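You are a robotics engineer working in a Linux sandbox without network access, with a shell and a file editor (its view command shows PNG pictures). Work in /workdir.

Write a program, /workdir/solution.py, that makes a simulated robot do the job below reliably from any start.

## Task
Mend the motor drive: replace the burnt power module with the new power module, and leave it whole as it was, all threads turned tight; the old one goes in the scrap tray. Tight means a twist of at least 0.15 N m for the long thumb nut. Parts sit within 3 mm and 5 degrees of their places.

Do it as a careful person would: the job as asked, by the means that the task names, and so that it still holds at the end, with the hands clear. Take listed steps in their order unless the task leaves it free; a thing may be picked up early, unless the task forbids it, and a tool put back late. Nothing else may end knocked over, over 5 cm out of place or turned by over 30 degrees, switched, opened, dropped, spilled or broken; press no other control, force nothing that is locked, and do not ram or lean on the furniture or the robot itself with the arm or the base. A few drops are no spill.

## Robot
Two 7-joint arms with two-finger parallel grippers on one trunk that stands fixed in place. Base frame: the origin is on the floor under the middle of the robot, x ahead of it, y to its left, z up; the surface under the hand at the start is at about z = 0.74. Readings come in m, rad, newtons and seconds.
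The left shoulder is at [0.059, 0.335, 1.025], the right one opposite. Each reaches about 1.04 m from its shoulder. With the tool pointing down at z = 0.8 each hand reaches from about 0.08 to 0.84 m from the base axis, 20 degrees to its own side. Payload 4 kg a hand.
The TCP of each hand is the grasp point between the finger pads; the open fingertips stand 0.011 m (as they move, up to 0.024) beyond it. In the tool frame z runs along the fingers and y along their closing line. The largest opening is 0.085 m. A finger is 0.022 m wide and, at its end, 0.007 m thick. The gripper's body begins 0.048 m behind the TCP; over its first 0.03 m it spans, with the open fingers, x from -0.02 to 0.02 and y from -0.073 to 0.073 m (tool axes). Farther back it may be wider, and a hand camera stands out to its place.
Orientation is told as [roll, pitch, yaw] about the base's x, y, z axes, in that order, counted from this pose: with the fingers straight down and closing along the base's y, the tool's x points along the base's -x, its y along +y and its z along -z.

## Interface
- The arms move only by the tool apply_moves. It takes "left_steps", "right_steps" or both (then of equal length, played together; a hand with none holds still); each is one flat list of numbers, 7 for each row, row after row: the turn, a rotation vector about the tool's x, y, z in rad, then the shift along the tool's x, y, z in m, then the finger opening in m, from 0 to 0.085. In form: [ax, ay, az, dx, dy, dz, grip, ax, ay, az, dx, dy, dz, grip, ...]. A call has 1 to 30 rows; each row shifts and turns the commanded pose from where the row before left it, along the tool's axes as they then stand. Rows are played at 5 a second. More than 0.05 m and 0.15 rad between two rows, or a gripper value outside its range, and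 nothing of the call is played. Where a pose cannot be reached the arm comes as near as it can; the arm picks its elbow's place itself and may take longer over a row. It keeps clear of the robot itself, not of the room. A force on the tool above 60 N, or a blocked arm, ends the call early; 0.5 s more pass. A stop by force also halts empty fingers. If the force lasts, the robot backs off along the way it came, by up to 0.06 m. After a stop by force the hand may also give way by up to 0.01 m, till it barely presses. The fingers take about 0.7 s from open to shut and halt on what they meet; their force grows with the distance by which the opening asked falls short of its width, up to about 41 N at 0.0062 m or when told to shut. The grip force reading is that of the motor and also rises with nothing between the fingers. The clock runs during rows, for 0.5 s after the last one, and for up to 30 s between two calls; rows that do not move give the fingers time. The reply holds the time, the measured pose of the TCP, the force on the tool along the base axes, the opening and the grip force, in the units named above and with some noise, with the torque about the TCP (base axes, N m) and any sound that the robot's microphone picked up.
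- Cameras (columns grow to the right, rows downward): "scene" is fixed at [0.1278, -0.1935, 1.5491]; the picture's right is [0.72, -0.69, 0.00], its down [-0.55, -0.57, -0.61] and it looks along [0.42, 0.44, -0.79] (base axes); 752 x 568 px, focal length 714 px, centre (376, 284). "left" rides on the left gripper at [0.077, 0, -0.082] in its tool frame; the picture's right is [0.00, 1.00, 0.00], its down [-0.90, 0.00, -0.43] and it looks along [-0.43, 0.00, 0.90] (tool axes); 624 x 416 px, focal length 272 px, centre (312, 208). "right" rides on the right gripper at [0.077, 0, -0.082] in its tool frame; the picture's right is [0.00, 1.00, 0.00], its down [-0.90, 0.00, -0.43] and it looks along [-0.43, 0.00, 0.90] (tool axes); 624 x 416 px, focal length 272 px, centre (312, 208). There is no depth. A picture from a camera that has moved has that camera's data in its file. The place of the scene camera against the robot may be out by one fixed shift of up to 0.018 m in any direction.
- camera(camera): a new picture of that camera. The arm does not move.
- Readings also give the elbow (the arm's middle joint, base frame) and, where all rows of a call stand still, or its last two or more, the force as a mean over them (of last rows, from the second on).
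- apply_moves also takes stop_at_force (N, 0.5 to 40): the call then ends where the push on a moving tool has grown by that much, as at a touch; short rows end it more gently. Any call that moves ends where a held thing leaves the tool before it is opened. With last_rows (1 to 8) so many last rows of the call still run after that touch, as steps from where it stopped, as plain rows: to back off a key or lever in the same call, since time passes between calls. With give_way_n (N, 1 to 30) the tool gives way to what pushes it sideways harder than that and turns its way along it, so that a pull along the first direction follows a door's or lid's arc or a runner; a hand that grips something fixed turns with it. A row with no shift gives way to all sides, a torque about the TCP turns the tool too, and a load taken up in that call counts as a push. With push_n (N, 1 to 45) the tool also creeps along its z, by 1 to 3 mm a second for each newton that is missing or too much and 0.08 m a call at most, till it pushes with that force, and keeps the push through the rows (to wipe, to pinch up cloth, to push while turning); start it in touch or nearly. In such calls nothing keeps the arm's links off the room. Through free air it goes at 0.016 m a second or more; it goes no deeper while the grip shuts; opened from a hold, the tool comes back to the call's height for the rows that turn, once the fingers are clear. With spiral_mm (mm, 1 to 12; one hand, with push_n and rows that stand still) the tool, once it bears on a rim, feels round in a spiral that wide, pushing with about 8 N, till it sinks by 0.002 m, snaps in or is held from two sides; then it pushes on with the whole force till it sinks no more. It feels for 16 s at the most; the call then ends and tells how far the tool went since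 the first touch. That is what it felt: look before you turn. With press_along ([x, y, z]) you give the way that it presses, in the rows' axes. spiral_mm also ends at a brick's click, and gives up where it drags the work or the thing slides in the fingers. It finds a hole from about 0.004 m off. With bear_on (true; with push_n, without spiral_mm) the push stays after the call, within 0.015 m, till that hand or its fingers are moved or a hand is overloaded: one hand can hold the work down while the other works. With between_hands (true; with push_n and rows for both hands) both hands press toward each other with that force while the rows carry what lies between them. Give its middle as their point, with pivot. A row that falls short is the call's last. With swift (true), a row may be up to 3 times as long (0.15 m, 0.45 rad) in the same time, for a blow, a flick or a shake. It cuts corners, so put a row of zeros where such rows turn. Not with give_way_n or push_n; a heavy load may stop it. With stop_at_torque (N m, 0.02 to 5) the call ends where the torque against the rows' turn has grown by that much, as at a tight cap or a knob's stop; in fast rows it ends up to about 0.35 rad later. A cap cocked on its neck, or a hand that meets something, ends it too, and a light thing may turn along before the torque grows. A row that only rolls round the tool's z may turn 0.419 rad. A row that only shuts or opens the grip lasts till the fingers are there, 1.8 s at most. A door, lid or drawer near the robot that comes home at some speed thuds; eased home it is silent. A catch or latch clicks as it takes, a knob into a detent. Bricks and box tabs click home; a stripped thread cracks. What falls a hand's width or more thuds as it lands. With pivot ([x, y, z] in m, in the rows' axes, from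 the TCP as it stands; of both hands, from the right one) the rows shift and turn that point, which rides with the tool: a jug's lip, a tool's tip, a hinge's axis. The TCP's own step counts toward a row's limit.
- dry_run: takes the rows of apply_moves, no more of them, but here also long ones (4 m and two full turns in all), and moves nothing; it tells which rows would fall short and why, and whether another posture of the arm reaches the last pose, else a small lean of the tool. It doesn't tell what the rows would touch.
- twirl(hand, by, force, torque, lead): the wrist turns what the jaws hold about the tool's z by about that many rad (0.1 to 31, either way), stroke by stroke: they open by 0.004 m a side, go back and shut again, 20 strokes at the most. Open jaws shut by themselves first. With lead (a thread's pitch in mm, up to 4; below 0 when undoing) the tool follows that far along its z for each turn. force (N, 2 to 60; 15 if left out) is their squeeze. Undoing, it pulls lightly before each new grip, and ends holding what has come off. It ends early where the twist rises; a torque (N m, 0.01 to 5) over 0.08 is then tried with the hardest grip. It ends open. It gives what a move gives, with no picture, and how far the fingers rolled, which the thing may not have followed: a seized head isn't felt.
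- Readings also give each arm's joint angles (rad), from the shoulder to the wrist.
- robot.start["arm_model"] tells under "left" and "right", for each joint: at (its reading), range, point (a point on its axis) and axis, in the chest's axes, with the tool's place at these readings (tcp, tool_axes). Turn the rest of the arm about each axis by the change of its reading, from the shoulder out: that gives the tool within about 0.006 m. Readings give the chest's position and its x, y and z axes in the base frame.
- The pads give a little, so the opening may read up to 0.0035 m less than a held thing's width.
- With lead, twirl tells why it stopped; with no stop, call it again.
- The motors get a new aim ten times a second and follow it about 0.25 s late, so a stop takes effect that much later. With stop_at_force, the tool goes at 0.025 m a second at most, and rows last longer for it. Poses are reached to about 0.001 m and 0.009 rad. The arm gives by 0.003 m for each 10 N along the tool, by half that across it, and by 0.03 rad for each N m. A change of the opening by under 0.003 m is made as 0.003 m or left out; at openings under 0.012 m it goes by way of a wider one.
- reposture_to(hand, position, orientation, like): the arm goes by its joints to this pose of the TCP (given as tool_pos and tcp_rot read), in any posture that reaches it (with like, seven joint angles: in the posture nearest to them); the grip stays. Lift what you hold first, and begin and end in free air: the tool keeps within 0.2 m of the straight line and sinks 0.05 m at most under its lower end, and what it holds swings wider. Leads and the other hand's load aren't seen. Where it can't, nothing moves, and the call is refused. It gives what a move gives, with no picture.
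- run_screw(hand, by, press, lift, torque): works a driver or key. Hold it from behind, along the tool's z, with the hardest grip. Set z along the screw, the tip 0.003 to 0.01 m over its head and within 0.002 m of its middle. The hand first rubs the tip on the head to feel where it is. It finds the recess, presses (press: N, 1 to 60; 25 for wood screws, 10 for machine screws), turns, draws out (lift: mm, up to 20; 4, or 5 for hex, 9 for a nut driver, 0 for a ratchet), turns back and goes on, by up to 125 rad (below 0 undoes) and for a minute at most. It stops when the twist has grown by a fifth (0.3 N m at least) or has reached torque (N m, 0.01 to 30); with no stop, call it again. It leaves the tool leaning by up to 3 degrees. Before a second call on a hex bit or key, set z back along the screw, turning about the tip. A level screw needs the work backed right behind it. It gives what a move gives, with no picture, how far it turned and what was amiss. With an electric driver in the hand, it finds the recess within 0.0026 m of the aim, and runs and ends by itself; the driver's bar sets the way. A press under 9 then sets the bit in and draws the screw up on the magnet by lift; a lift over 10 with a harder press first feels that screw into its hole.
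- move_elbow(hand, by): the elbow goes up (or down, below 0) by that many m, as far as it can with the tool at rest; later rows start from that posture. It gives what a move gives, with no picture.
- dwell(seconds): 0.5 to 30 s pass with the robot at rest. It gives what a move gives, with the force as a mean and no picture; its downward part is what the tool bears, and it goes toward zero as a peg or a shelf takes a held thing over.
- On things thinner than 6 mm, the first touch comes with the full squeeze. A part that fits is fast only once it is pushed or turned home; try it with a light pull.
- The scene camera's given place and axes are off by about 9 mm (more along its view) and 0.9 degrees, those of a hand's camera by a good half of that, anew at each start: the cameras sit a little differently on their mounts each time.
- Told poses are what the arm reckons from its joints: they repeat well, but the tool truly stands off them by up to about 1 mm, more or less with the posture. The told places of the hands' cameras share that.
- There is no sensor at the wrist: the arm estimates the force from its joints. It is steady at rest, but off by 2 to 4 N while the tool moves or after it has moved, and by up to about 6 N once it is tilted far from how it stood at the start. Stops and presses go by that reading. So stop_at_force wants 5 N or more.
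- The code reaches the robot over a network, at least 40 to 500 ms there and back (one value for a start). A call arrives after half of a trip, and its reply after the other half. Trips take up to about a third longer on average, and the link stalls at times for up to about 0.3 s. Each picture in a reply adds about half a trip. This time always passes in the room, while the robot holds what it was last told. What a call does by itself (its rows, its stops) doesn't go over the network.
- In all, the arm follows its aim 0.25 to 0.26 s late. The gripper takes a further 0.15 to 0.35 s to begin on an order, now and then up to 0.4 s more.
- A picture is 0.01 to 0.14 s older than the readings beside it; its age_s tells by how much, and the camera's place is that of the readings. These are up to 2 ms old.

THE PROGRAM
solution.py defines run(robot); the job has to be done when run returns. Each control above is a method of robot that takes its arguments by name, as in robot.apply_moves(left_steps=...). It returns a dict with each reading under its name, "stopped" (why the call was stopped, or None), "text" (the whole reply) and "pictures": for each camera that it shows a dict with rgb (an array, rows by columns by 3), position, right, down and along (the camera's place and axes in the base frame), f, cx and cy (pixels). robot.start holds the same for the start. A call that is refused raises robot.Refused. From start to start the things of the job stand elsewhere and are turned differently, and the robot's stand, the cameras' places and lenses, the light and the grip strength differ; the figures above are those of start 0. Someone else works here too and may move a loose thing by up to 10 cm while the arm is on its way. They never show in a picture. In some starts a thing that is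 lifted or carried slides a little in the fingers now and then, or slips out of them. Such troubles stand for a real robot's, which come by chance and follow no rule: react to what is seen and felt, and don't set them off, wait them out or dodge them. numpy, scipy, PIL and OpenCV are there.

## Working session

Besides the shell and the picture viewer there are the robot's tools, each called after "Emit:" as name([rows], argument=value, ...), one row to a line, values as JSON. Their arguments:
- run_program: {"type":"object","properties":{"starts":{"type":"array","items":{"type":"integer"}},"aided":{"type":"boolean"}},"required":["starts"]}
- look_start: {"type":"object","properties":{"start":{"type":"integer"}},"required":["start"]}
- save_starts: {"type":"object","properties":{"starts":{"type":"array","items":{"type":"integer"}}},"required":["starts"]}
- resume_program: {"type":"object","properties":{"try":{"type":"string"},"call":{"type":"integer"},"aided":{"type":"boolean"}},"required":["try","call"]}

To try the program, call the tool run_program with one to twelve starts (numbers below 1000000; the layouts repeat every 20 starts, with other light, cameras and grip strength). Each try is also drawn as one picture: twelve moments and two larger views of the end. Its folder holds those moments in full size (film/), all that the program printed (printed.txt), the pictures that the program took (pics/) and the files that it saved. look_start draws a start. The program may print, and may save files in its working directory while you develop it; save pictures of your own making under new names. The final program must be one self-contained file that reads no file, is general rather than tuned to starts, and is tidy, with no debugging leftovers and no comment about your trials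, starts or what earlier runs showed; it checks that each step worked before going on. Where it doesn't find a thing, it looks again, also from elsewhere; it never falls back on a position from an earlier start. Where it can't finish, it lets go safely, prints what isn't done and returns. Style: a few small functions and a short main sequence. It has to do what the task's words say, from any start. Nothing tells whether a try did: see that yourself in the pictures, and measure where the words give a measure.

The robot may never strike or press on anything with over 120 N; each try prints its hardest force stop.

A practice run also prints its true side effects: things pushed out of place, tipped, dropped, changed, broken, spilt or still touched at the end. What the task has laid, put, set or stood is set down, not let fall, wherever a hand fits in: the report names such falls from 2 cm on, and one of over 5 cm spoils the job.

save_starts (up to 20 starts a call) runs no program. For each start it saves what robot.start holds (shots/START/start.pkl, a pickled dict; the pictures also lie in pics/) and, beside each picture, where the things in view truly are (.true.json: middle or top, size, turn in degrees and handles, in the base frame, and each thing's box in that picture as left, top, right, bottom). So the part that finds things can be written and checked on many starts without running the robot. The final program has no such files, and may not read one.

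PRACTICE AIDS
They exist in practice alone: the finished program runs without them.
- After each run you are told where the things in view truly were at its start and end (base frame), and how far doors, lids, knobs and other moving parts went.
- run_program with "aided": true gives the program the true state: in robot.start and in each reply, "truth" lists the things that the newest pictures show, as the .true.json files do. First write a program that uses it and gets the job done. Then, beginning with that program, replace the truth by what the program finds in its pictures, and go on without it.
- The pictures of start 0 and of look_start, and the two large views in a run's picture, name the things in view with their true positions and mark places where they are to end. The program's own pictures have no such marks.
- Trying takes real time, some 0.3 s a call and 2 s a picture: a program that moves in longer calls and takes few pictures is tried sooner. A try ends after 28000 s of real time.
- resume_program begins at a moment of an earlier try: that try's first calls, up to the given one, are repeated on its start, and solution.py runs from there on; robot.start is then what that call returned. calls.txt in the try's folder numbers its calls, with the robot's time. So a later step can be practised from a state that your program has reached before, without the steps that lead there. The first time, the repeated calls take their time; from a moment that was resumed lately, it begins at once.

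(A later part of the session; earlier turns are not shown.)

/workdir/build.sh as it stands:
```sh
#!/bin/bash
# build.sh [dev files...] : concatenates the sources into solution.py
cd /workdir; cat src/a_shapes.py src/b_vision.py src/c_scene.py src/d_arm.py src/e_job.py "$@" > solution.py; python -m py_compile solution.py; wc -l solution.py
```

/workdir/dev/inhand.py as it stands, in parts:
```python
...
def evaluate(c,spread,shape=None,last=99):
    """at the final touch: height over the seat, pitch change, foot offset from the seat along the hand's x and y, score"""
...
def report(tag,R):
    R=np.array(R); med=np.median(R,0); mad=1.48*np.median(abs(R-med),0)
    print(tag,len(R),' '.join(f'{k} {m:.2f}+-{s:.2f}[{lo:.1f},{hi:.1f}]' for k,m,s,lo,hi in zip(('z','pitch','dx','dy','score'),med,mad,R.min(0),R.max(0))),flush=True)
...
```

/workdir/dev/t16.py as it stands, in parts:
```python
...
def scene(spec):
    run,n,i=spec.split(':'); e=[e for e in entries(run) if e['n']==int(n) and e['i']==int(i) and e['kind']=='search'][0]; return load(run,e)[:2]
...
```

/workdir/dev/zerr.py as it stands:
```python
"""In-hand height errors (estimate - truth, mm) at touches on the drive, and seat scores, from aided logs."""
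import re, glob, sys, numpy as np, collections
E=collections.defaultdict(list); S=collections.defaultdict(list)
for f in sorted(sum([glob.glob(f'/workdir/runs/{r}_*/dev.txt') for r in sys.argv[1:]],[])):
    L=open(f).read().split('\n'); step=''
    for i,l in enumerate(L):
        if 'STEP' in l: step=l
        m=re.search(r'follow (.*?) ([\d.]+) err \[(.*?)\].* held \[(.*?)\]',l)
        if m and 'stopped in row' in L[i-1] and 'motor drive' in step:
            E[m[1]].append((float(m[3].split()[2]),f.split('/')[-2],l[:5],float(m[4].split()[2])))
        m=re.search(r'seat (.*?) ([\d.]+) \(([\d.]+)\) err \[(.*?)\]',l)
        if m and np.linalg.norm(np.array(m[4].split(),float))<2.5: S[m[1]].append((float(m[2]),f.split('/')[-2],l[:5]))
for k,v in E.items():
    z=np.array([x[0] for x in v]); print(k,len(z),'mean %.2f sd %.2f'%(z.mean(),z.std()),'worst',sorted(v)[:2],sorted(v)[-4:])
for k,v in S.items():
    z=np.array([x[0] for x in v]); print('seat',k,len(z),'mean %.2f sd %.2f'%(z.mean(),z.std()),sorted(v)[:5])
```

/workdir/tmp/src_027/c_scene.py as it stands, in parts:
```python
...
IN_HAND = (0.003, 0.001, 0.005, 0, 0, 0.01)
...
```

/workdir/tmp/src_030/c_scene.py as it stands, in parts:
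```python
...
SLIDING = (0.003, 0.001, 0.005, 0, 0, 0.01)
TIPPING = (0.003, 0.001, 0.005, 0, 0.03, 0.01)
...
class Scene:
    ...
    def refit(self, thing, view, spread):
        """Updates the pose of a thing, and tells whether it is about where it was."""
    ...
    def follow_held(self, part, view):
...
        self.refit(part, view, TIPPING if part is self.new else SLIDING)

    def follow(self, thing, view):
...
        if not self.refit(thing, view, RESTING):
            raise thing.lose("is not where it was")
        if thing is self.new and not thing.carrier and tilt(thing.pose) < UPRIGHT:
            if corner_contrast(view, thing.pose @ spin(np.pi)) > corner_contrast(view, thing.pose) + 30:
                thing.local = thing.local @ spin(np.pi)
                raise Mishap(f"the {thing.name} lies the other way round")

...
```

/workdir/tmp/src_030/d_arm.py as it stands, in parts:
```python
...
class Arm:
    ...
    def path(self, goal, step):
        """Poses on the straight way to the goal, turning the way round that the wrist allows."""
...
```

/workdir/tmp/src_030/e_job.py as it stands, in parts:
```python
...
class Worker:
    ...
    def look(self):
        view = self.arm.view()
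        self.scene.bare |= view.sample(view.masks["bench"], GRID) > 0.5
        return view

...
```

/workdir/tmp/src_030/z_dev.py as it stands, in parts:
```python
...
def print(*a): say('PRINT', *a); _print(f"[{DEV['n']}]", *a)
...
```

Emit:
run_program(starts=[164,112,113,116,140,146,153,158], aided=true)

```text
start 164: the program ran to its end; ended at 1678 s after 561 calls; force stops 0; side effects: none; picture: runs/030_start164/film.png
truly, at the start (base frame, m): motor drive base middle [0.444, -0.043, 0.764], turned -132.0 degrees; new power module middle [0.438, -0.188, 0.749], turned -99.0 degrees; module cooler middle [0.444, -0.043, 0.788], turned -132.0 degrees; long thumb nut middle [0.473, -0.01, 0.796], turned -132.0 degrees; long thumb nut middle [0.414, -0.075, 0.796], turned -132.0 degrees; burnt power module middle [0.444, -0.043, 0.764], turned -132.0 degrees; scrap top [0.442, 0.196, 0.744], turned -82.0 degrees; yellow patch plug middle [0.573, -0.338, 0.746], turned -90.0 degrees; yellow patch lead middle [0.464, -0.362, 0.743]; yellow patch plug middle [0.573, -0.386, 0.746], turned -90.0 degrees; scrap tray middle [0.442, 0.196, 0.754], turned -82.0 degrees; red patch plug middle [0.573, -0.442, 0.746], turned -90.0 degrees; red patch lead middle [0.464, -0.466, 0.743]; red patch plug middle [0.573, -0.49, 0.746], turned -90.0 degrees; green patch plug middle [0.573, -0.544, 0.746], turned -90.0 degrees; motor drive leaflet middle [0.797, 0.053, 0.873], turned -85.0 degrees
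truly, at the end (base frame, m): motor drive base middle [0.442, -0.04, 0.764], turned -132.0 degrees; new power module middle [0.442, -0.04, 0.764], turned -133.0 degrees; module cooler middle [0.442, -0.039, 0.787], turned -132.0 degrees; long thumb nut middle [0.472, -0.007, 0.796], turned -22.0 degrees; long thumb nut middle [0.413, -0.072, 0.796], turned -10.0 degrees; burnt power module middle [0.441, 0.196, 0.753], turned 8.0 degrees; scrap top [0.442, 0.196, 0.744], turned -82.0 degrees; red patch lead middle [0.464, -0.466, 0.743]; four-pole plug middle [0.525, 0.485, 0.751], turned -90.0 degrees; radio module middle [0.53, 0.425, 0.749], turned -90.0 degrees; yellow patch lead middle [0.464, -0.362, 0.743]; red patch plug middle [0.573, -0.49, 0.746], turned -90.0 degrees; red patch plug middle [0.573, -0.442, 0.746], turned -90.0 degrees; three-pole plug middle [0.59, 0.485, 0.751], turned -90.0 degrees; green patch plug middle [0.573, -0.544, 0.746], turned -90.0 degrees; yellow patch plug middle [0.573, -0.386, 0.746], turned -90.0 degrees
[177] Trying again: the new power module was dropped on purpose.
[196] Trying again: the new power module slipped out of the fingers.
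[218] Trying again: the new power module slipped out of the fingers.
[242] Trying again: the new power module slipped out of the fingers.
[263] Trying again: the new power module was dropped on purpose.

start 112: the program ran to its end; ended at 1907 s after 690 calls; force stops 0; side effects: none; picture: runs/030_start112/film.png
truly, at the start (base frame, m): motor drive base middle [0.501, 0.121, 0.764], turned -103.0 degrees; new power module middle [0.56, -0.036, 0.749], turned -76.0 degrees; module cooler middle [0.501, 0.121, 0.788], turned -103.0 degrees; long thumb nut middle [0.511, 0.164, 0.796], turned -103.0 degrees; long thumb nut middle [0.491, 0.079, 0.796], turned -103.0 degrees; scrap top [0.699, 0.251, 0.744], turned -69.0 degrees; yellow patch lead middle [0.563, -0.312, 0.743]; yellow patch plug middle [0.672, -0.288, 0.746], turned -90.0 degrees; scrap tray middle [0.699, 0.251, 0.754], turned -69.0 degrees; radio module middle [0.631, 0.475, 0.749], turned -90.0 degrees; yellow patch plug middle [0.672, -0.336, 0.746], turned -90.0 degrees; red patch lead middle [0.563, -0.416, 0.743]; clip-in fan middle [0.701, 0.465, 0.749], turned -90.0 degrees; four-pole plug middle [0.626, 0.535, 0.751], turned -90.0 degrees
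truly, at the end (base frame, m): motor drive base middle [0.499, 0.122, 0.764], turned -104.0 degrees; module cooler middle [0.5, 0.122, 0.787], turned -104.0 degrees; long thumb nut middle [0.509, 0.165, 0.796], turned 8.0 degrees; long thumb nut middle [0.489, 0.08, 0.796], turned -91.0 degrees; burnt power module middle [0.698, 0.254, 0.753], turned 112.0 degrees; scrap top [0.699, 0.251, 0.744], turned -69.0 degrees; red patch lead middle [0.563, -0.416, 0.743]; yellow patch lead middle [0.563, -0.312, 0.743]; green patch plug middle [0.673, -0.494, 0.746], turned -90.0 degrees; red patch plug middle [0.672, -0.44, 0.746], turned -90.0 degrees; red patch plug middle [0.672, -0.392, 0.746], turned -90.0 degrees; yellow patch plug middle [0.672, -0.336, 0.746], turned -90.0 degrees; yellow patch plug middle [0.672, -0.288, 0.746], turned -90.0 degrees; scrap tray middle [0.699, 0.251, 0.754], turned -69.0 degrees
[134] Trying again: the cooler was dropped on purpose.
[182] Trying again: the burnt power module was dropped on purpose.
[202] Trying again: the burnt power module was dropped on purpose.
[242] Trying again: the burnt power module slipped out of the fingers.
[312] Trying again: the cooler was dropped on purpose.
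[362] Trying again: the cooler was dropped on purpose.
[435] Trying again: the thumb nut was dropped on purpose.

start 113: the program ran to its end; ended at 2380 s after 886 calls; force stops 0; side effects: none; picture: runs/030_start113/film.png
truly, at the start (base frame, m): motor drive base middle [0.539, -0.026, 0.764], turned -88.0 degrees; new power module middle [0.457, -0.189, 0.749], turned -89.0 degrees; module cooler middle [0.539, -0.026, 0.788], turned -88.0 degrees; long thumb nut middle [0.537, 0.018, 0.796], turned -88.0 degrees; long thumb nut middle [0.54, -0.07, 0.796], turned -88.0 degrees; scrap top [0.356, 0.033, 0.744], turned 97.0 degrees; clip-in fan middle [0.55, 0.365, 0.749], turned -90.0 degrees; radio module middle [0.48, 0.375, 0.749], turned -90.0 degrees; four-pole plug middle [0.475, 0.435, 0.751], turned -90.0 degrees; three-pole plug middle [0.54, 0.435, 0.751], turned -90.0 degrees; scrap tray middle [0.356, 0.033, 0.754], turned 97.0 degrees; stub antenna middle [0.595, 0.457, 0.772], turned 90.0 degrees; yellow patch plug middle [0.523, -0.388, 0.746], turned -90.0 degrees; yellow patch lead middle [0.414, -0.412, 0.743]; yellow patch plug middle [0.523, -0.436, 0.746], turned -90.0 degrees; brass thumb nut middle [0.595, 0.495, 0.755], turned 90.0 degrees
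truly, at the end (base frame, m): motor drive base middle [0.538, -0.026, 0.764], turned -88.0 degrees; module cooler middle [0.538, -0.027, 0.787], turned -88.0 degrees; long thumb nut middle [0.537, 0.018, 0.796], turned 86.0 degrees; long thumb nut middle [0.539, -0.07, 0.796], turned -164.0 degrees; burnt power module middle [0.354, 0.035, 0.753], turned 96.0 degrees; scrap top [0.355, 0.034, 0.744], turned 96.0 degrees; four-pole plug middle [0.475, 0.435, 0.751], turned -90.0 degrees; red patch lead middle [0.414, -0.516, 0.743]; yellow patch lead middle [0.414, -0.412, 0.743]; red patch plug middle [0.523, -0.492, 0.746], turned -90.0 degrees; yellow patch plug middle [0.523, -0.436, 0.746], turned -90.0 degrees; radio module middle [0.48, 0.375, 0.749], turned -90.0 degrees; red patch plug middle [0.523, -0.54, 0.746], turned -90.0 degrees; node chassis middle [0.5, 0.56, 0.761], turned -90.0 degrees; three-pole plug middle [0.54, 0.435, 0.751], turned -90.0 degrees; yellow patch plug middle [0.523, -0.388, 0.746], turned -90.0 degrees
[125] Trying again: the cooler was dropped on purpose.
[173] Trying again: the burnt power module was dropped on purpose.
[191] Trying again: the burnt power module slipped out of the fingers.
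[217] Trying again: the burnt power module slipped out of the fingers.
[264] Trying again: the new power module was dropped on purpose.
[338] Trying again: the cooler was dropped on purpose.
[388] Trying again: the cooler was dropped on purpose.
[449] Trying again: the thumb nut is not where it was.
[528] Trying again: the thumb nut was dropped on purpose.

start 116: the program ran to its end; ended at 1716 s after 579 calls; force stops 0; side effects: none; picture: runs/030_start116/film.png
truly, at the start (base frame, m): motor drive base middle [0.46, -0.097, 0.764], turned -59.0 degrees; new power module middle [0.547, -0.293, 0.749], turned -85.0 degrees; module cooler middle [0.46, -0.097, 0.788], turned -59.0 degrees; long thumb nut middle [0.438, -0.059, 0.796], turned -59.0 degrees; long thumb nut middle [0.483, -0.135, 0.796], turned -59.0 degrees; burnt power module middle [0.46, -0.097, 0.764], turned -59.0 degrees; scrap top [0.483, 0.1, 0.744], turned -95.0 degrees; scrap tray middle [0.483, 0.1, 0.754], turned -95.0 degrees; yellow patch plug middle [0.573, -0.438, 0.746], turned -90.0 degrees; yellow patch lead middle [0.464, -0.462, 0.743]; radio module middle [0.53, 0.325, 0.749], turned -90.0 degrees; yellow patch plug middle [0.573, -0.486, 0.746], turned -90.0 degrees; clip-in fan middle [0.6, 0.315, 0.749], turned -90.0 degrees; four-pole plug middle [0.525, 0.385, 0.751], turned -90.0 degrees; red patch plug middle [0.573, -0.542, 0.746], turned -90.0 degrees; motor drive leaflet middle [0.78, -0.079, 0.873], turned -88.0 degrees
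truly, at the end (base frame, m): motor drive base middle [0.46, -0.098, 0.764], turned -60.0 degrees; new power module middle [0.459, -0.098, 0.764], turned -59.0 degrees; module cooler middle [0.46, -0.098, 0.787], turned -60.0 degrees; long thumb nut middle [0.437, -0.06, 0.796], turned -127.0 degrees; long thumb nut middle [0.482, -0.136, 0.796], turned -168.0 degrees; burnt power module middle [0.484, 0.099, 0.753], turned -95.0 degrees; scrap top [0.483, 0.1, 0.744], turned -95.0 degrees; yellow patch lead middle [0.464, -0.462, 0.743]; red patch lead middle [0.464, -0.566, 0.743]; four-pole plug middle [0.525, 0.385, 0.751], turned -90.0 degrees; node chassis middle [0.55, 0.51, 0.761], turned -90.0 degrees; yellow patch plug middle [0.573, -0.486, 0.746], turned -90.0 degrees; yellow patch plug middle [0.573, -0.438, 0.746], turned -90.0 degrees; red patch plug middle [0.573, -0.542, 0.746], turned -90.0 degrees; red patch plug middle [0.573, -0.59, 0.746], turned -90.0 degrees; radio module middle [0.53, 0.325, 0.749], turned -90.0 degrees
[105] Trying again: the thumb nut was dropped on purpose.
[185] Trying again: the cooler was dropped on purpose.
[272] Trying again: the cooler was dropped on purpose.
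[292] Trying again: the cooler was dropped on purpose.
[327] Trying again: the cooler is not where it was.

start 140: the program ran to its end; ended at 2389 s after 781 calls; force stops 0; side effects: none; picture: runs/030_start140/film.png
truly, at the start (base frame, m): motor drive base middle [0.484, 0.062, 0.764], turned -72.0 degrees; new power module middle [0.51, -0.106, 0.749], turned -88.0 degrees; module cooler middle [0.484, 0.062, 0.788], turned -72.0 degrees; long thumb nut middle [0.47, 0.104, 0.796], turned -72.0 degrees; long thumb nut middle [0.497, 0.02, 0.796], turned -72.0 degrees; scrap top [0.484, 0.276, 0.744], turned -66.0 degrees; radio module middle [0.58, 0.475, 0.749], turned -90.0 degrees; clip-in fan middle [0.65, 0.465, 0.749], turned -90.0 degrees; scrap tray middle [0.484, 0.276, 0.754], turned -66.0 degrees; four-pole plug middle [0.575, 0.535, 0.751], turned -90.0 degrees; three-pole plug middle [0.64, 0.535, 0.751], turned -90.0 degrees; stub antenna middle [0.695, 0.557, 0.772], turned 90.0 degrees; yellow patch plug middle [0.623, -0.288, 0.746], turned -90.0 degrees; yellow patch lead middle [0.513, -0.312, 0.743]; brass thumb nut middle [0.695, 0.595, 0.755], turned 90.0 degrees; yellow patch plug middle [0.623, -0.336, 0.746], turned -90.0 degrees
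truly, at the end (base frame, m): motor drive base middle [0.483, 0.063, 0.764], turned -72.0 degrees; module cooler middle [0.483, 0.063, 0.787], turned -72.0 degrees; long thumb nut middle [0.497, 0.021, 0.796], turned -66.0 degrees; long thumb nut middle [0.469, 0.104, 0.796], turned -46.0 degrees; burnt power module middle [0.483, 0.276, 0.753], turned -156.0 degrees; scrap top [0.484, 0.276, 0.744], turned -66.0 degrees; red patch lead middle [0.514, -0.416, 0.743]; radio module middle [0.58, 0.475, 0.749], turned -90.0 degrees; four-pole plug middle [0.575, 0.535, 0.751], turned -90.0 degrees; yellow patch lead middle [0.513, -0.312, 0.743]; green patch plug middle [0.623, -0.494, 0.746], turned -90.0 degrees; red patch plug middle [0.623, -0.44, 0.746], turned -90.0 degrees; scrap tray middle [0.484, 0.276, 0.754], turned -66.0 degrees; red patch plug middle [0.623, -0.392, 0.746], turned -90.0 degrees; three-pole plug middle [0.64, 0.535, 0.751], turned -90.0 degrees; clip-in fan middle [0.65, 0.465, 0.749], turned -90.0 degrees
[84] Trying again: the thumb nut was dropped on purpose.
[154] Trying again: the cooler was dropped on purpose.
[202] Trying again: the burnt power module was dropped on purpose.
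[296] Trying again: the cooler was dropped on purpose.
[345] Trying again: the cooler was dropped on purpose.
[420] Trying again: the thumb nut is not where it was.
[437] Trying again: the thumb nut was missed.
[552] Trying again: the thumb nut is not where it was.

start 146: the program ran to its end; ended at 1879 s after 634 calls; force stops 0; side effects: none; picture: runs/030_start146/film.png
truly, at the start (base frame, m): motor drive base middle [0.414, -0.033, 0.764], turned -42.0 degrees; new power module middle [0.454, -0.172, 0.749], turned -65.0 degrees; module cooler middle [0.414, -0.033, 0.788], turned -42.0 degrees; long thumb nut middle [0.381, -0.003, 0.796], turned -42.0 degrees; long thumb nut middle [0.447, -0.062, 0.796], turned -42.0 degrees; burnt power module middle [0.414, -0.033, 0.764], turned -42.0 degrees; scrap top [0.503, 0.17, 0.744], turned -79.0 degrees; yellow patch plug middle [0.573, -0.338, 0.746], turned -90.0 degrees; yellow patch lead middle [0.464, -0.362, 0.743]; yellow patch plug middle [0.573, -0.386, 0.746], turned -90.0 degrees; scrap tray middle [0.503, 0.17, 0.754], turned -79.0 degrees; red patch plug middle [0.573, -0.442, 0.746], turned -90.0 degrees; red patch lead middle [0.464, -0.466, 0.743]; red patch plug middle [0.573, -0.49, 0.746], turned -90.0 degrees; radio module middle [0.53, 0.425, 0.749], turned -90.0 degrees; green patch plug middle [0.573, -0.544, 0.746], turned -90.0 degrees
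truly, at the end (base frame, m): motor drive base middle [0.414, -0.032, 0.764], turned -43.0 degrees; new power module middle [0.414, -0.031, 0.764], turned -44.0 degrees; module cooler middle [0.414, -0.031, 0.787], turned -43.0 degrees; long thumb nut middle [0.382, -0.001, 0.796], turned 176.0 degrees; long thumb nut middle [0.446, -0.062, 0.796], turned 150.0 degrees; burnt power module middle [0.501, 0.171, 0.753], turned -169.0 degrees; scrap top [0.503, 0.17, 0.744], turned -79.0 degrees; red patch lead middle [0.464, -0.466, 0.743]; yellow patch lead middle [0.464, -0.362, 0.743]; red patch plug middle [0.573, -0.49, 0.746], turned -90.0 degrees; red patch plug middle [0.573, -0.442, 0.746], turned -90.0 degrees; green patch plug middle [0.573, -0.544, 0.746], turned -90.0 degrees; yellow patch plug middle [0.573, -0.386, 0.746], turned -90.0 degrees; yellow patch plug middle [0.573, -0.338, 0.746], turned -90.0 degrees; scrap tray middle [0.503, 0.17, 0.754], turned -79.0 degrees
[82] Trying again: the thumb nut was dropped on purpose.
[151] Trying again: the cooler was dropped on purpose.
[205] Trying again: the burnt power module was dropped on purpose.
[225] Trying again: the burnt power module was dropped on purpose.

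start 153: the program ran to its end; ended at 1598 s after 526 calls; force stops 0; side effects: none; picture: runs/030_start153/film.png
truly, at the start (base frame, m): motor drive base middle [0.539, -0.026, 0.764], turned -88.0 degrees; new power module middle [0.457, -0.189, 0.749], turned -89.0 degrees; module cooler middle [0.539, -0.026, 0.788], turned -88.0 degrees; long thumb nut middle [0.537, 0.018, 0.796], turned -88.0 degrees; long thumb nut middle [0.54, -0.07, 0.796], turned -88.0 degrees; burnt power module middle [0.539, -0.026, 0.764], turned -88.0 degrees; scrap top [0.356, 0.033, 0.744], turned 97.0 degrees; yellow patch plug middle [0.523, -0.388, 0.746], turned -90.0 degrees; yellow patch lead middle [0.414, -0.412, 0.743]; yellow patch plug middle [0.523, -0.436, 0.746], turned -90.0 degrees; clip-in fan middle [0.55, 0.365, 0.749], turned -90.0 degrees; radio module middle [0.48, 0.375, 0.749], turned -90.0 degrees; scrap tray middle [0.356, 0.033, 0.754], turned 97.0 degrees; red patch plug middle [0.523, -0.492, 0.746], turned -90.0 degrees; motor drive leaflet middle [0.815, 0.081, 0.873], turned -93.0 degrees; three-pole plug middle [0.54, 0.435, 0.751], turned -90.0 degrees
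truly, at the end (base frame, m): motor drive base middle [0.538, -0.026, 0.764], turned -88.0 degrees; new power module middle [0.538, -0.026, 0.764], turned -89.0 degrees; module cooler middle [0.538, -0.027, 0.787], turned -88.0 degrees; long thumb nut middle [0.537, 0.018, 0.796], turned -88.0 degrees; long thumb nut middle [0.54, -0.07, 0.796], turned -156.0 degrees; burnt power module middle [0.355, 0.033, 0.753], turned -174.0 degrees; scrap top [0.356, 0.033, 0.744], turned 97.0 degrees; four-pole plug middle [0.475, 0.435, 0.751], turned -90.0 degrees; red patch lead middle [0.414, -0.516, 0.743]; yellow patch lead middle [0.414, -0.412, 0.743]; red patch plug middle [0.523, -0.492, 0.746], turned -90.0 degrees; yellow patch plug middle [0.523, -0.436, 0.746], turned -90.0 degrees; red patch plug middle [0.523, -0.54, 0.746], turned -90.0 degrees; radio module middle [0.48, 0.375, 0.749], turned -90.0 degrees; node chassis middle [0.5, 0.56, 0.761], turned -90.0 degrees; three-pole plug middle [0.54, 0.435, 0.751], turned -90.0 degrees
[125] Trying again: the cooler was dropped on purpose.
[215] Trying again: the cooler was dropped on purpose.
[264] Trying again: the cooler was dropped on purpose.

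start 158: the program ran to its end; ended at 1514 s after 504 calls; force stops 0; side effects: none; picture: runs/030_start158/film.png
truly, at the start (base frame, m): motor drive base middle [0.586, -0.013, 0.764], turned -154.0 degrees; new power module middle [0.399, -0.155, 0.749], turned -100.0 degrees; module cooler middle [0.586, -0.013, 0.788], turned -154.0 degrees; long thumb nut middle [0.626, 0.006, 0.796], turned -154.0 degrees; long thumb nut middle [0.547, -0.032, 0.796], turned -154.0 degrees; burnt power module middle [0.586, -0.013, 0.764], turned -154.0 degrees; scrap top [0.576, 0.16, 0.744], turned -96.0 degrees; scrap tray middle [0.576, 0.16, 0.754], turned -96.0 degrees; radio module middle [0.531, 0.425, 0.749], turned -90.0 degrees; clip-in fan middle [0.601, 0.415, 0.749], turned -90.0 degrees; four-pole plug middle [0.526, 0.485, 0.751], turned -90.0 degrees; three-pole plug middle [0.591, 0.485, 0.751], turned -90.0 degrees; yellow patch lead middle [0.463, -0.362, 0.743]; stub antenna middle [0.646, 0.507, 0.772], turned 90.0 degrees; yellow patch plug middle [0.572, -0.338, 0.746], turned -90.0 degrees; yellow patch plug middle [0.572, -0.386, 0.746], turned -90.0 degrees
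truly, at the end (base frame, m): motor drive base middle [0.585, -0.013, 0.764], turned -154.0 degrees; new power module middle [0.585, -0.013, 0.764], turned -154.0 degrees; module cooler middle [0.586, -0.013, 0.787], turned -154.0 degrees; long thumb nut middle [0.625, 0.006, 0.796], turned -30.0 degrees; long thumb nut middle [0.546, -0.032, 0.796], turned -19.0 degrees; burnt power module middle [0.575, 0.159, 0.753], turned 175.0 degrees; scrap top [0.576, 0.16, 0.744], turned -96.0 degrees; red patch lead middle [0.463, -0.466, 0.743]; four-pole plug middle [0.526, 0.485, 0.751], turned -90.0 degrees; radio module middle [0.531, 0.425, 0.749], turned -90.0 degrees; yellow patch lead middle [0.463, -0.362, 0.743]; red patch plug middle [0.572, -0.49, 0.746], turned -90.0 degrees; red patch plug middle [0.572, -0.442, 0.746], turned -90.0 degrees; green patch plug middle [0.573, -0.544, 0.746], turned -90.0 degrees; three-pole plug middle [0.591, 0.485, 0.751], turned -90.0 degrees; yellow patch plug middle [0.572, -0.386, 0.746], turned -90.0 degrees
[199] Trying again: the cooler slipped out of the fingers.
[220] Trying again: the cooler was dropped on purpose.
```

```bash
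cd /workdir && export OMP_NUM_THREADS=1; python dev/zerr.py 030 | cut -c1-330; for s in 112 113 140; do grep "\] done" runs/030_start$s/dev.txt | grep -o "new powe [^|]*" | tail -1; done; ./build.sh && awk 'length>120' solution.py; grep -n -i -E "truth|DEV|open\(|pickle|imwrite|IN_HAND" solution.py; diff tmp/solution_028.py solution.py; cp solution.py tmp/solution_031.py; md5sum solution.py
```

```text
new power module 8 mean 0.60 sd 0.61 worst [(-0.5, '030_start113', '[321 ', -24.5), (0.1, '030_start153', '[196 ', -27.2)] [(0.7, '030_start158', '[183 ', -25.9), (0.8, '030_start140', '[279 ', -25.8), (0.8, '030_start146', '[330 ', -26.2), (1.8, '030_start164', '[351 ', -26.0)]
cooler 9 mean -0.20 sd 0.30 worst [(-0.7, '030_start113', '[440 ', -26.5), (-0.5, '030_start158', '[272 ', -26.7)] [(0.0, '030_start146', '[353 ', -26.3), (-0.0, '030_start153', '[317 ', -26.7), (0.1, '030_start116', '[357 ', -26.0), (0.3, '030_start140', '[404 ', -26.2)]
thumb nut 20 mean 0.19 sd 0.96 worst [(-1.3, '030_start158', '[340 ', -46.2), (-1.1, '030_start116', '[383 ', -46.2)] [(1.2, '030_start116', '[433 ', -43.6), (1.4, '030_start116', '[422 ', -43.5), (1.4, '030_start116', '[440 ', -43.7), (1.5, '030_start153', '[386 ', -43.4)]
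seat new power module 8 mean 0.55 sd 0.04 [(0.48, '030_start140', '[282 '), (0.5, '030_start146', '[333 '), (0.52, '030_start116', '[258 '), (0.56, '030_start153', '[199 '), (0.58, '030_start113', '[324 ')]
seat cooler 15 mean 0.52 sd 0.07 [(0.39, '030_start153', '[524 '), (0.44, '030_start158', '[502 '), (0.46, '030_start140', '[779 '), (0.47, '030_start116', '[577 '), (0.47, '030_start164', '[559 ')]
seat thumb nut 57 mean 0.43 sd 0.19 [(0.0, '030_start140', '[ 92 '), (0.0, '030_start140', '[ 92 '), (0.0, '030_start140', '[558 '), (0.0, '030_start140', '[558 '), (0.0, '030_start140', '[564 ')]
new powe [0.499, 0.123, 0.764] y-103 t0 
new powe [0.538, -0.027, 0.764] y-88 t0 
new powe [0.483, 0.063, 0.764] y-72 t0 
1184 solution.py
169,170c169,170
< MODULE = [box(57.5, 36.3, 5, 17.8), Prism([(28.9, 18.3), (19.8, 18.3), (28.9, 9.2)], 17.8, 17.9),
<           Prism([(24.5, 6.5), (17, 14), (-24.5, 14), (-24.5, -14), (24.5, -14)], 0, 5)]
---
> MODULE = [box(57.5, 36.3, 6, 18.8), Prism([(28.9, 18.3), (19.8, 18.3), (28.9, 9.2)], 18.8, 18.9),
>           Prism([(24.5, 6.5), (17, 14), (-24.5, 14), (-24.5, -14), (24.5, -14)], 0, 6)]
360c360,361
< IN_HAND = (0.003, 0.001, 0.005, 0, 0, 0.01)
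---
> SLIDING = (0.003, 0.001, 0.005, 0, 0, 0.01)
> TIPPING = (0.003, 0.001, 0.005, 0, 0.03, 0.01)
473,474c474,475
<     corner = np.array([(27, 16, 18), (25, 16.5, 18), (27, 14, 18)]) * MM
<     beside = np.array([(26, 6, 18), (21, 11, 18), (16, 16.5, 18)]) * MM
---
>     corner = np.array([(27, 16, 19), (25, 16.5, 19), (27, 14, 19)]) * MM
>     beside = np.array([(26, 6, 19), (21, 11, 19), (16, 16.5, 19)]) * MM
483c484
<         module = dict(core=box(57.5, 36.3, 0, 17.8), middle=0.0114, entry=0.005, rests=faces)
---
>         module = dict(core=box(57.5, 36.3, 0, 18.8), middle=0.0114, entry=0.005, rests=faces)
532a534,537
>     def follow_held(self, part, view):
>         """Updates a held part, which may slide in the fingers; only the new module shows clearly if it tips."""
>         self.refit(part, view, TIPPING if part is self.new else SLIDING)
> 
534c539
<         """The same for a thing that is not in the hand; it is a mishap if the thing has gone."""
---
>         """Updates a thing that is not in the hand; it is a mishap if the thing has gone."""
899c904
<         self.scene.refit(part, self.look(), IN_HAND)
---
>         self.scene.follow_held(part, self.look())
907c912
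<             self.scene.refit(part, view, IN_HAND)
---
>             self.scene.follow_held(part, view)
927c932
<         self.scene.refit(part, self.look(), IN_HAND)
---
>         self.scene.follow_held(part, self.look())
937c942
<         if not any(self.lower(part, target, seat, nudge * MM) for nudge in (0, 1, -1, 0)):
---
>         if not any(self.lower(part, target, seat, nudge * MM) for nudge in (0, 1, -1, 0, 2, -2)):
76a744a077a4b77c3a16d941755cd7f6  solution.py
```

```bash
cd /workdir && export OMP_NUM_THREADS=1 && ./build.sh src/z_dev.py >/dev/null && grep -E "^\[(33[7-9]|34[0-9]|35[0-4]) " runs/030_start164/dev.txt | grep -E "held|seat" | sed -e 's/  */ /g' -e 's/power module/pm/' | cut -c1-130; python dev/inhand_data.py 018 023 026 027 029 030 && python - <<'E'
import sys; sys.path.insert(0,'dev')
from inhand import *
cs=[c for c in chains if c['es'][0]['i']==2]
A=np.array([evaluate(c,SLIDING,last=2) for c in cs]); B=np.array([evaluate(c,TIPPING,last=2) for c in cs])
report('fixed',A); report('free',B)
for c,a,b in zip(cs,A,B):
    if max(abs(a[0]),abs(b[0]))>0.65: print(c['run'],'blind %.1f fixed %.1f free %.1f pitch %.1f'%(a[0]-a[5],a[0],b[0],b[1]))
E
```

```text
[343 1098.5] follow new pm 0.58 err [-0.6 -0.6 -0.1] yaw -0.4(-61) tilt 0.9/0 held [ -0.6 0.7 -27.1] lean 1.1
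[345 1101.7] follow new pm 0.51 err [-0.6 -1.5 0.2] yaw -0.7(-132) tilt 0.2/1 held [ -0.9 0.8 -26.6] lean 1.1
[347 1103.3] follow new pm 0.52 err [ 0.4 -1.4 1.2] yaw -0.5(-133) tilt 0.4/1 held [ -1.4 0.8 -26.1] lean 1.3
[349 1104.7] follow new pm 0.51 err [-0.5 -0.9 0.8] yaw -1.1(-133) tilt 0.3/1 held [ -1.5 0.8 -26. ] lean 1.4
[351 1107.2] follow new pm 0.52 err [-0.3 -1.4 1.8] yaw -1.1(-133) tilt 0.3/1 held [ -1.4 0.8 -26. ] lean 1.4
[354 1109.8] seat new pm 0.58 (0.58) err [-0.8 -1.7 0.2] yaw -0.7(-133) tilt 0.0/0
Counter({2: 56, 5: 54, 6: 54, 4: 53})
fixed 56 z 0.23+-0.31[-0.5,1.2] pitch 0.00+-0.00[-0.0,0.0] dx -0.23+-0.30[-0.9,0.3] dy 0.02+-0.28[-0.5,0.5] score 0.55+-0.03[0.5,0.6]
free 56 z 0.29+-0.28[-0.2,1.6] pitch 0.13+-0.24[-0.6,1.2] dx -0.33+-0.27[-0.9,0.4] dy 0.02+-0.28[-0.5,0.5] score 0.55+-0.03[0.5,0.6]
018_start73 blind 3.1 fixed 0.7 free 0.6 pitch -0.2
018_start89 blind 5.3 fixed 0.6 free 0.8 pitch 0.5
023_start89 blind 0.2 fixed 0.9 free 0.8 pitch -0.1
027_start116 blind 0.1 fixed 0.7 free 0.8 pitch 0.1
027_start158 blind 4.6 fixed 1.2 free 0.8 pitch -0.6
029_start164 blind -0.2 fixed -0.1 free 0.8 pitch 1.1
030_start164 blind 0.3 fixed 0.7 free 1.6 pitch 1.2
```

```bash
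cd /workdir && export OMP_NUM_THREADS=1 && python - <<'E'
def sub(f,a,b,n=1):
    s=open(f).read(); assert s.count(a)==n,(f,a,s.count(a)); open(f,'w').write(s.replace(a,b))
sub('src/c_scene.py',"SLIDING = (0.003, 0.001, 0.005, 0, 0, 0.01)\nTIPPING = (0.003, 0.001, 0.005, 0, 0.03, 0.01)\n","IN_HAND = (0.003, 0.001, 0.005, 0, 0, 0.01)\n")
sub('src/c_scene.py','''    def follow_held(self, part, view):
        """Updates a held part, which may slide in the fingers; only the new module shows clearly if it tips."""
        self.refit(part, view, TIPPING if part is self.new else SLIDING)

    def follow(self, thing, view):
        """Updates a thing that is not in the hand;''','''    def follow(self, thing, view):
        """The same for a thing that is not in the hand;''')
sub('src/e_job.py',"self.scene.follow_held(part, self.look())","self.scene.refit(part, self.look(), IN_HAND)",2)
sub('src/e_job.py',"self.scene.follow_held(part, view)","self.scene.refit(part, view, IN_HAND)")
E
./build.sh && awk 'length>120' solution.py; grep -n -i -E "truth|DEV|open\(|pickle|imwrite" solution.py; diff tmp/solution_028.py solution.py; cp solution.py tmp/solution_031.py; rm -rf tmp/src_031; cp -r src tmp/src_031; md5sum solution.py
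```

```text
1179 solution.py
169,170c169,170
< MODULE = [box(57.5, 36.3, 5, 17.8), Prism([(28.9, 18.3), (19.8, 18.3), (28.9, 9.2)], 17.8, 17.9),
<           Prism([(24.5, 6.5), (17, 14), (-24.5, 14), (-24.5, -14), (24.5, -14)], 0, 5)]
---
> MODULE = [box(57.5, 36.3, 6, 18.8), Prism([(28.9, 18.3), (19.8, 18.3), (28.9, 9.2)], 18.8, 18.9),
>           Prism([(24.5, 6.5), (17, 14), (-24.5, 14), (-24.5, -14), (24.5, -14)], 0, 6)]
473,474c473,474
<     corner = np.array([(27, 16, 18), (25, 16.5, 18), (27, 14, 18)]) * MM
<     beside = np.array([(26, 6, 18), (21, 11, 18), (16, 16.5, 18)]) * MM
---
>     corner = np.array([(27, 16, 19), (25, 16.5, 19), (27, 14, 19)]) * MM
>     beside = np.array([(26, 6, 19), (21, 11, 19), (16, 16.5, 19)]) * MM
483c483
<         module = dict(core=box(57.5, 36.3, 0, 17.8), middle=0.0114, entry=0.005, rests=faces)
---
>         module = dict(core=box(57.5, 36.3, 0, 18.8), middle=0.0114, entry=0.005, rests=faces)
937c937
<         if not any(self.lower(part, target, seat, nudge * MM) for nudge in (0, 1, -1, 0)):
---
>         if not any(self.lower(part, target, seat, nudge * MM) for nudge in (0, 1, -1, 0, 2, -2)):
fbedfe7e36d6488ac5c65688dee87180  solution.py
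```

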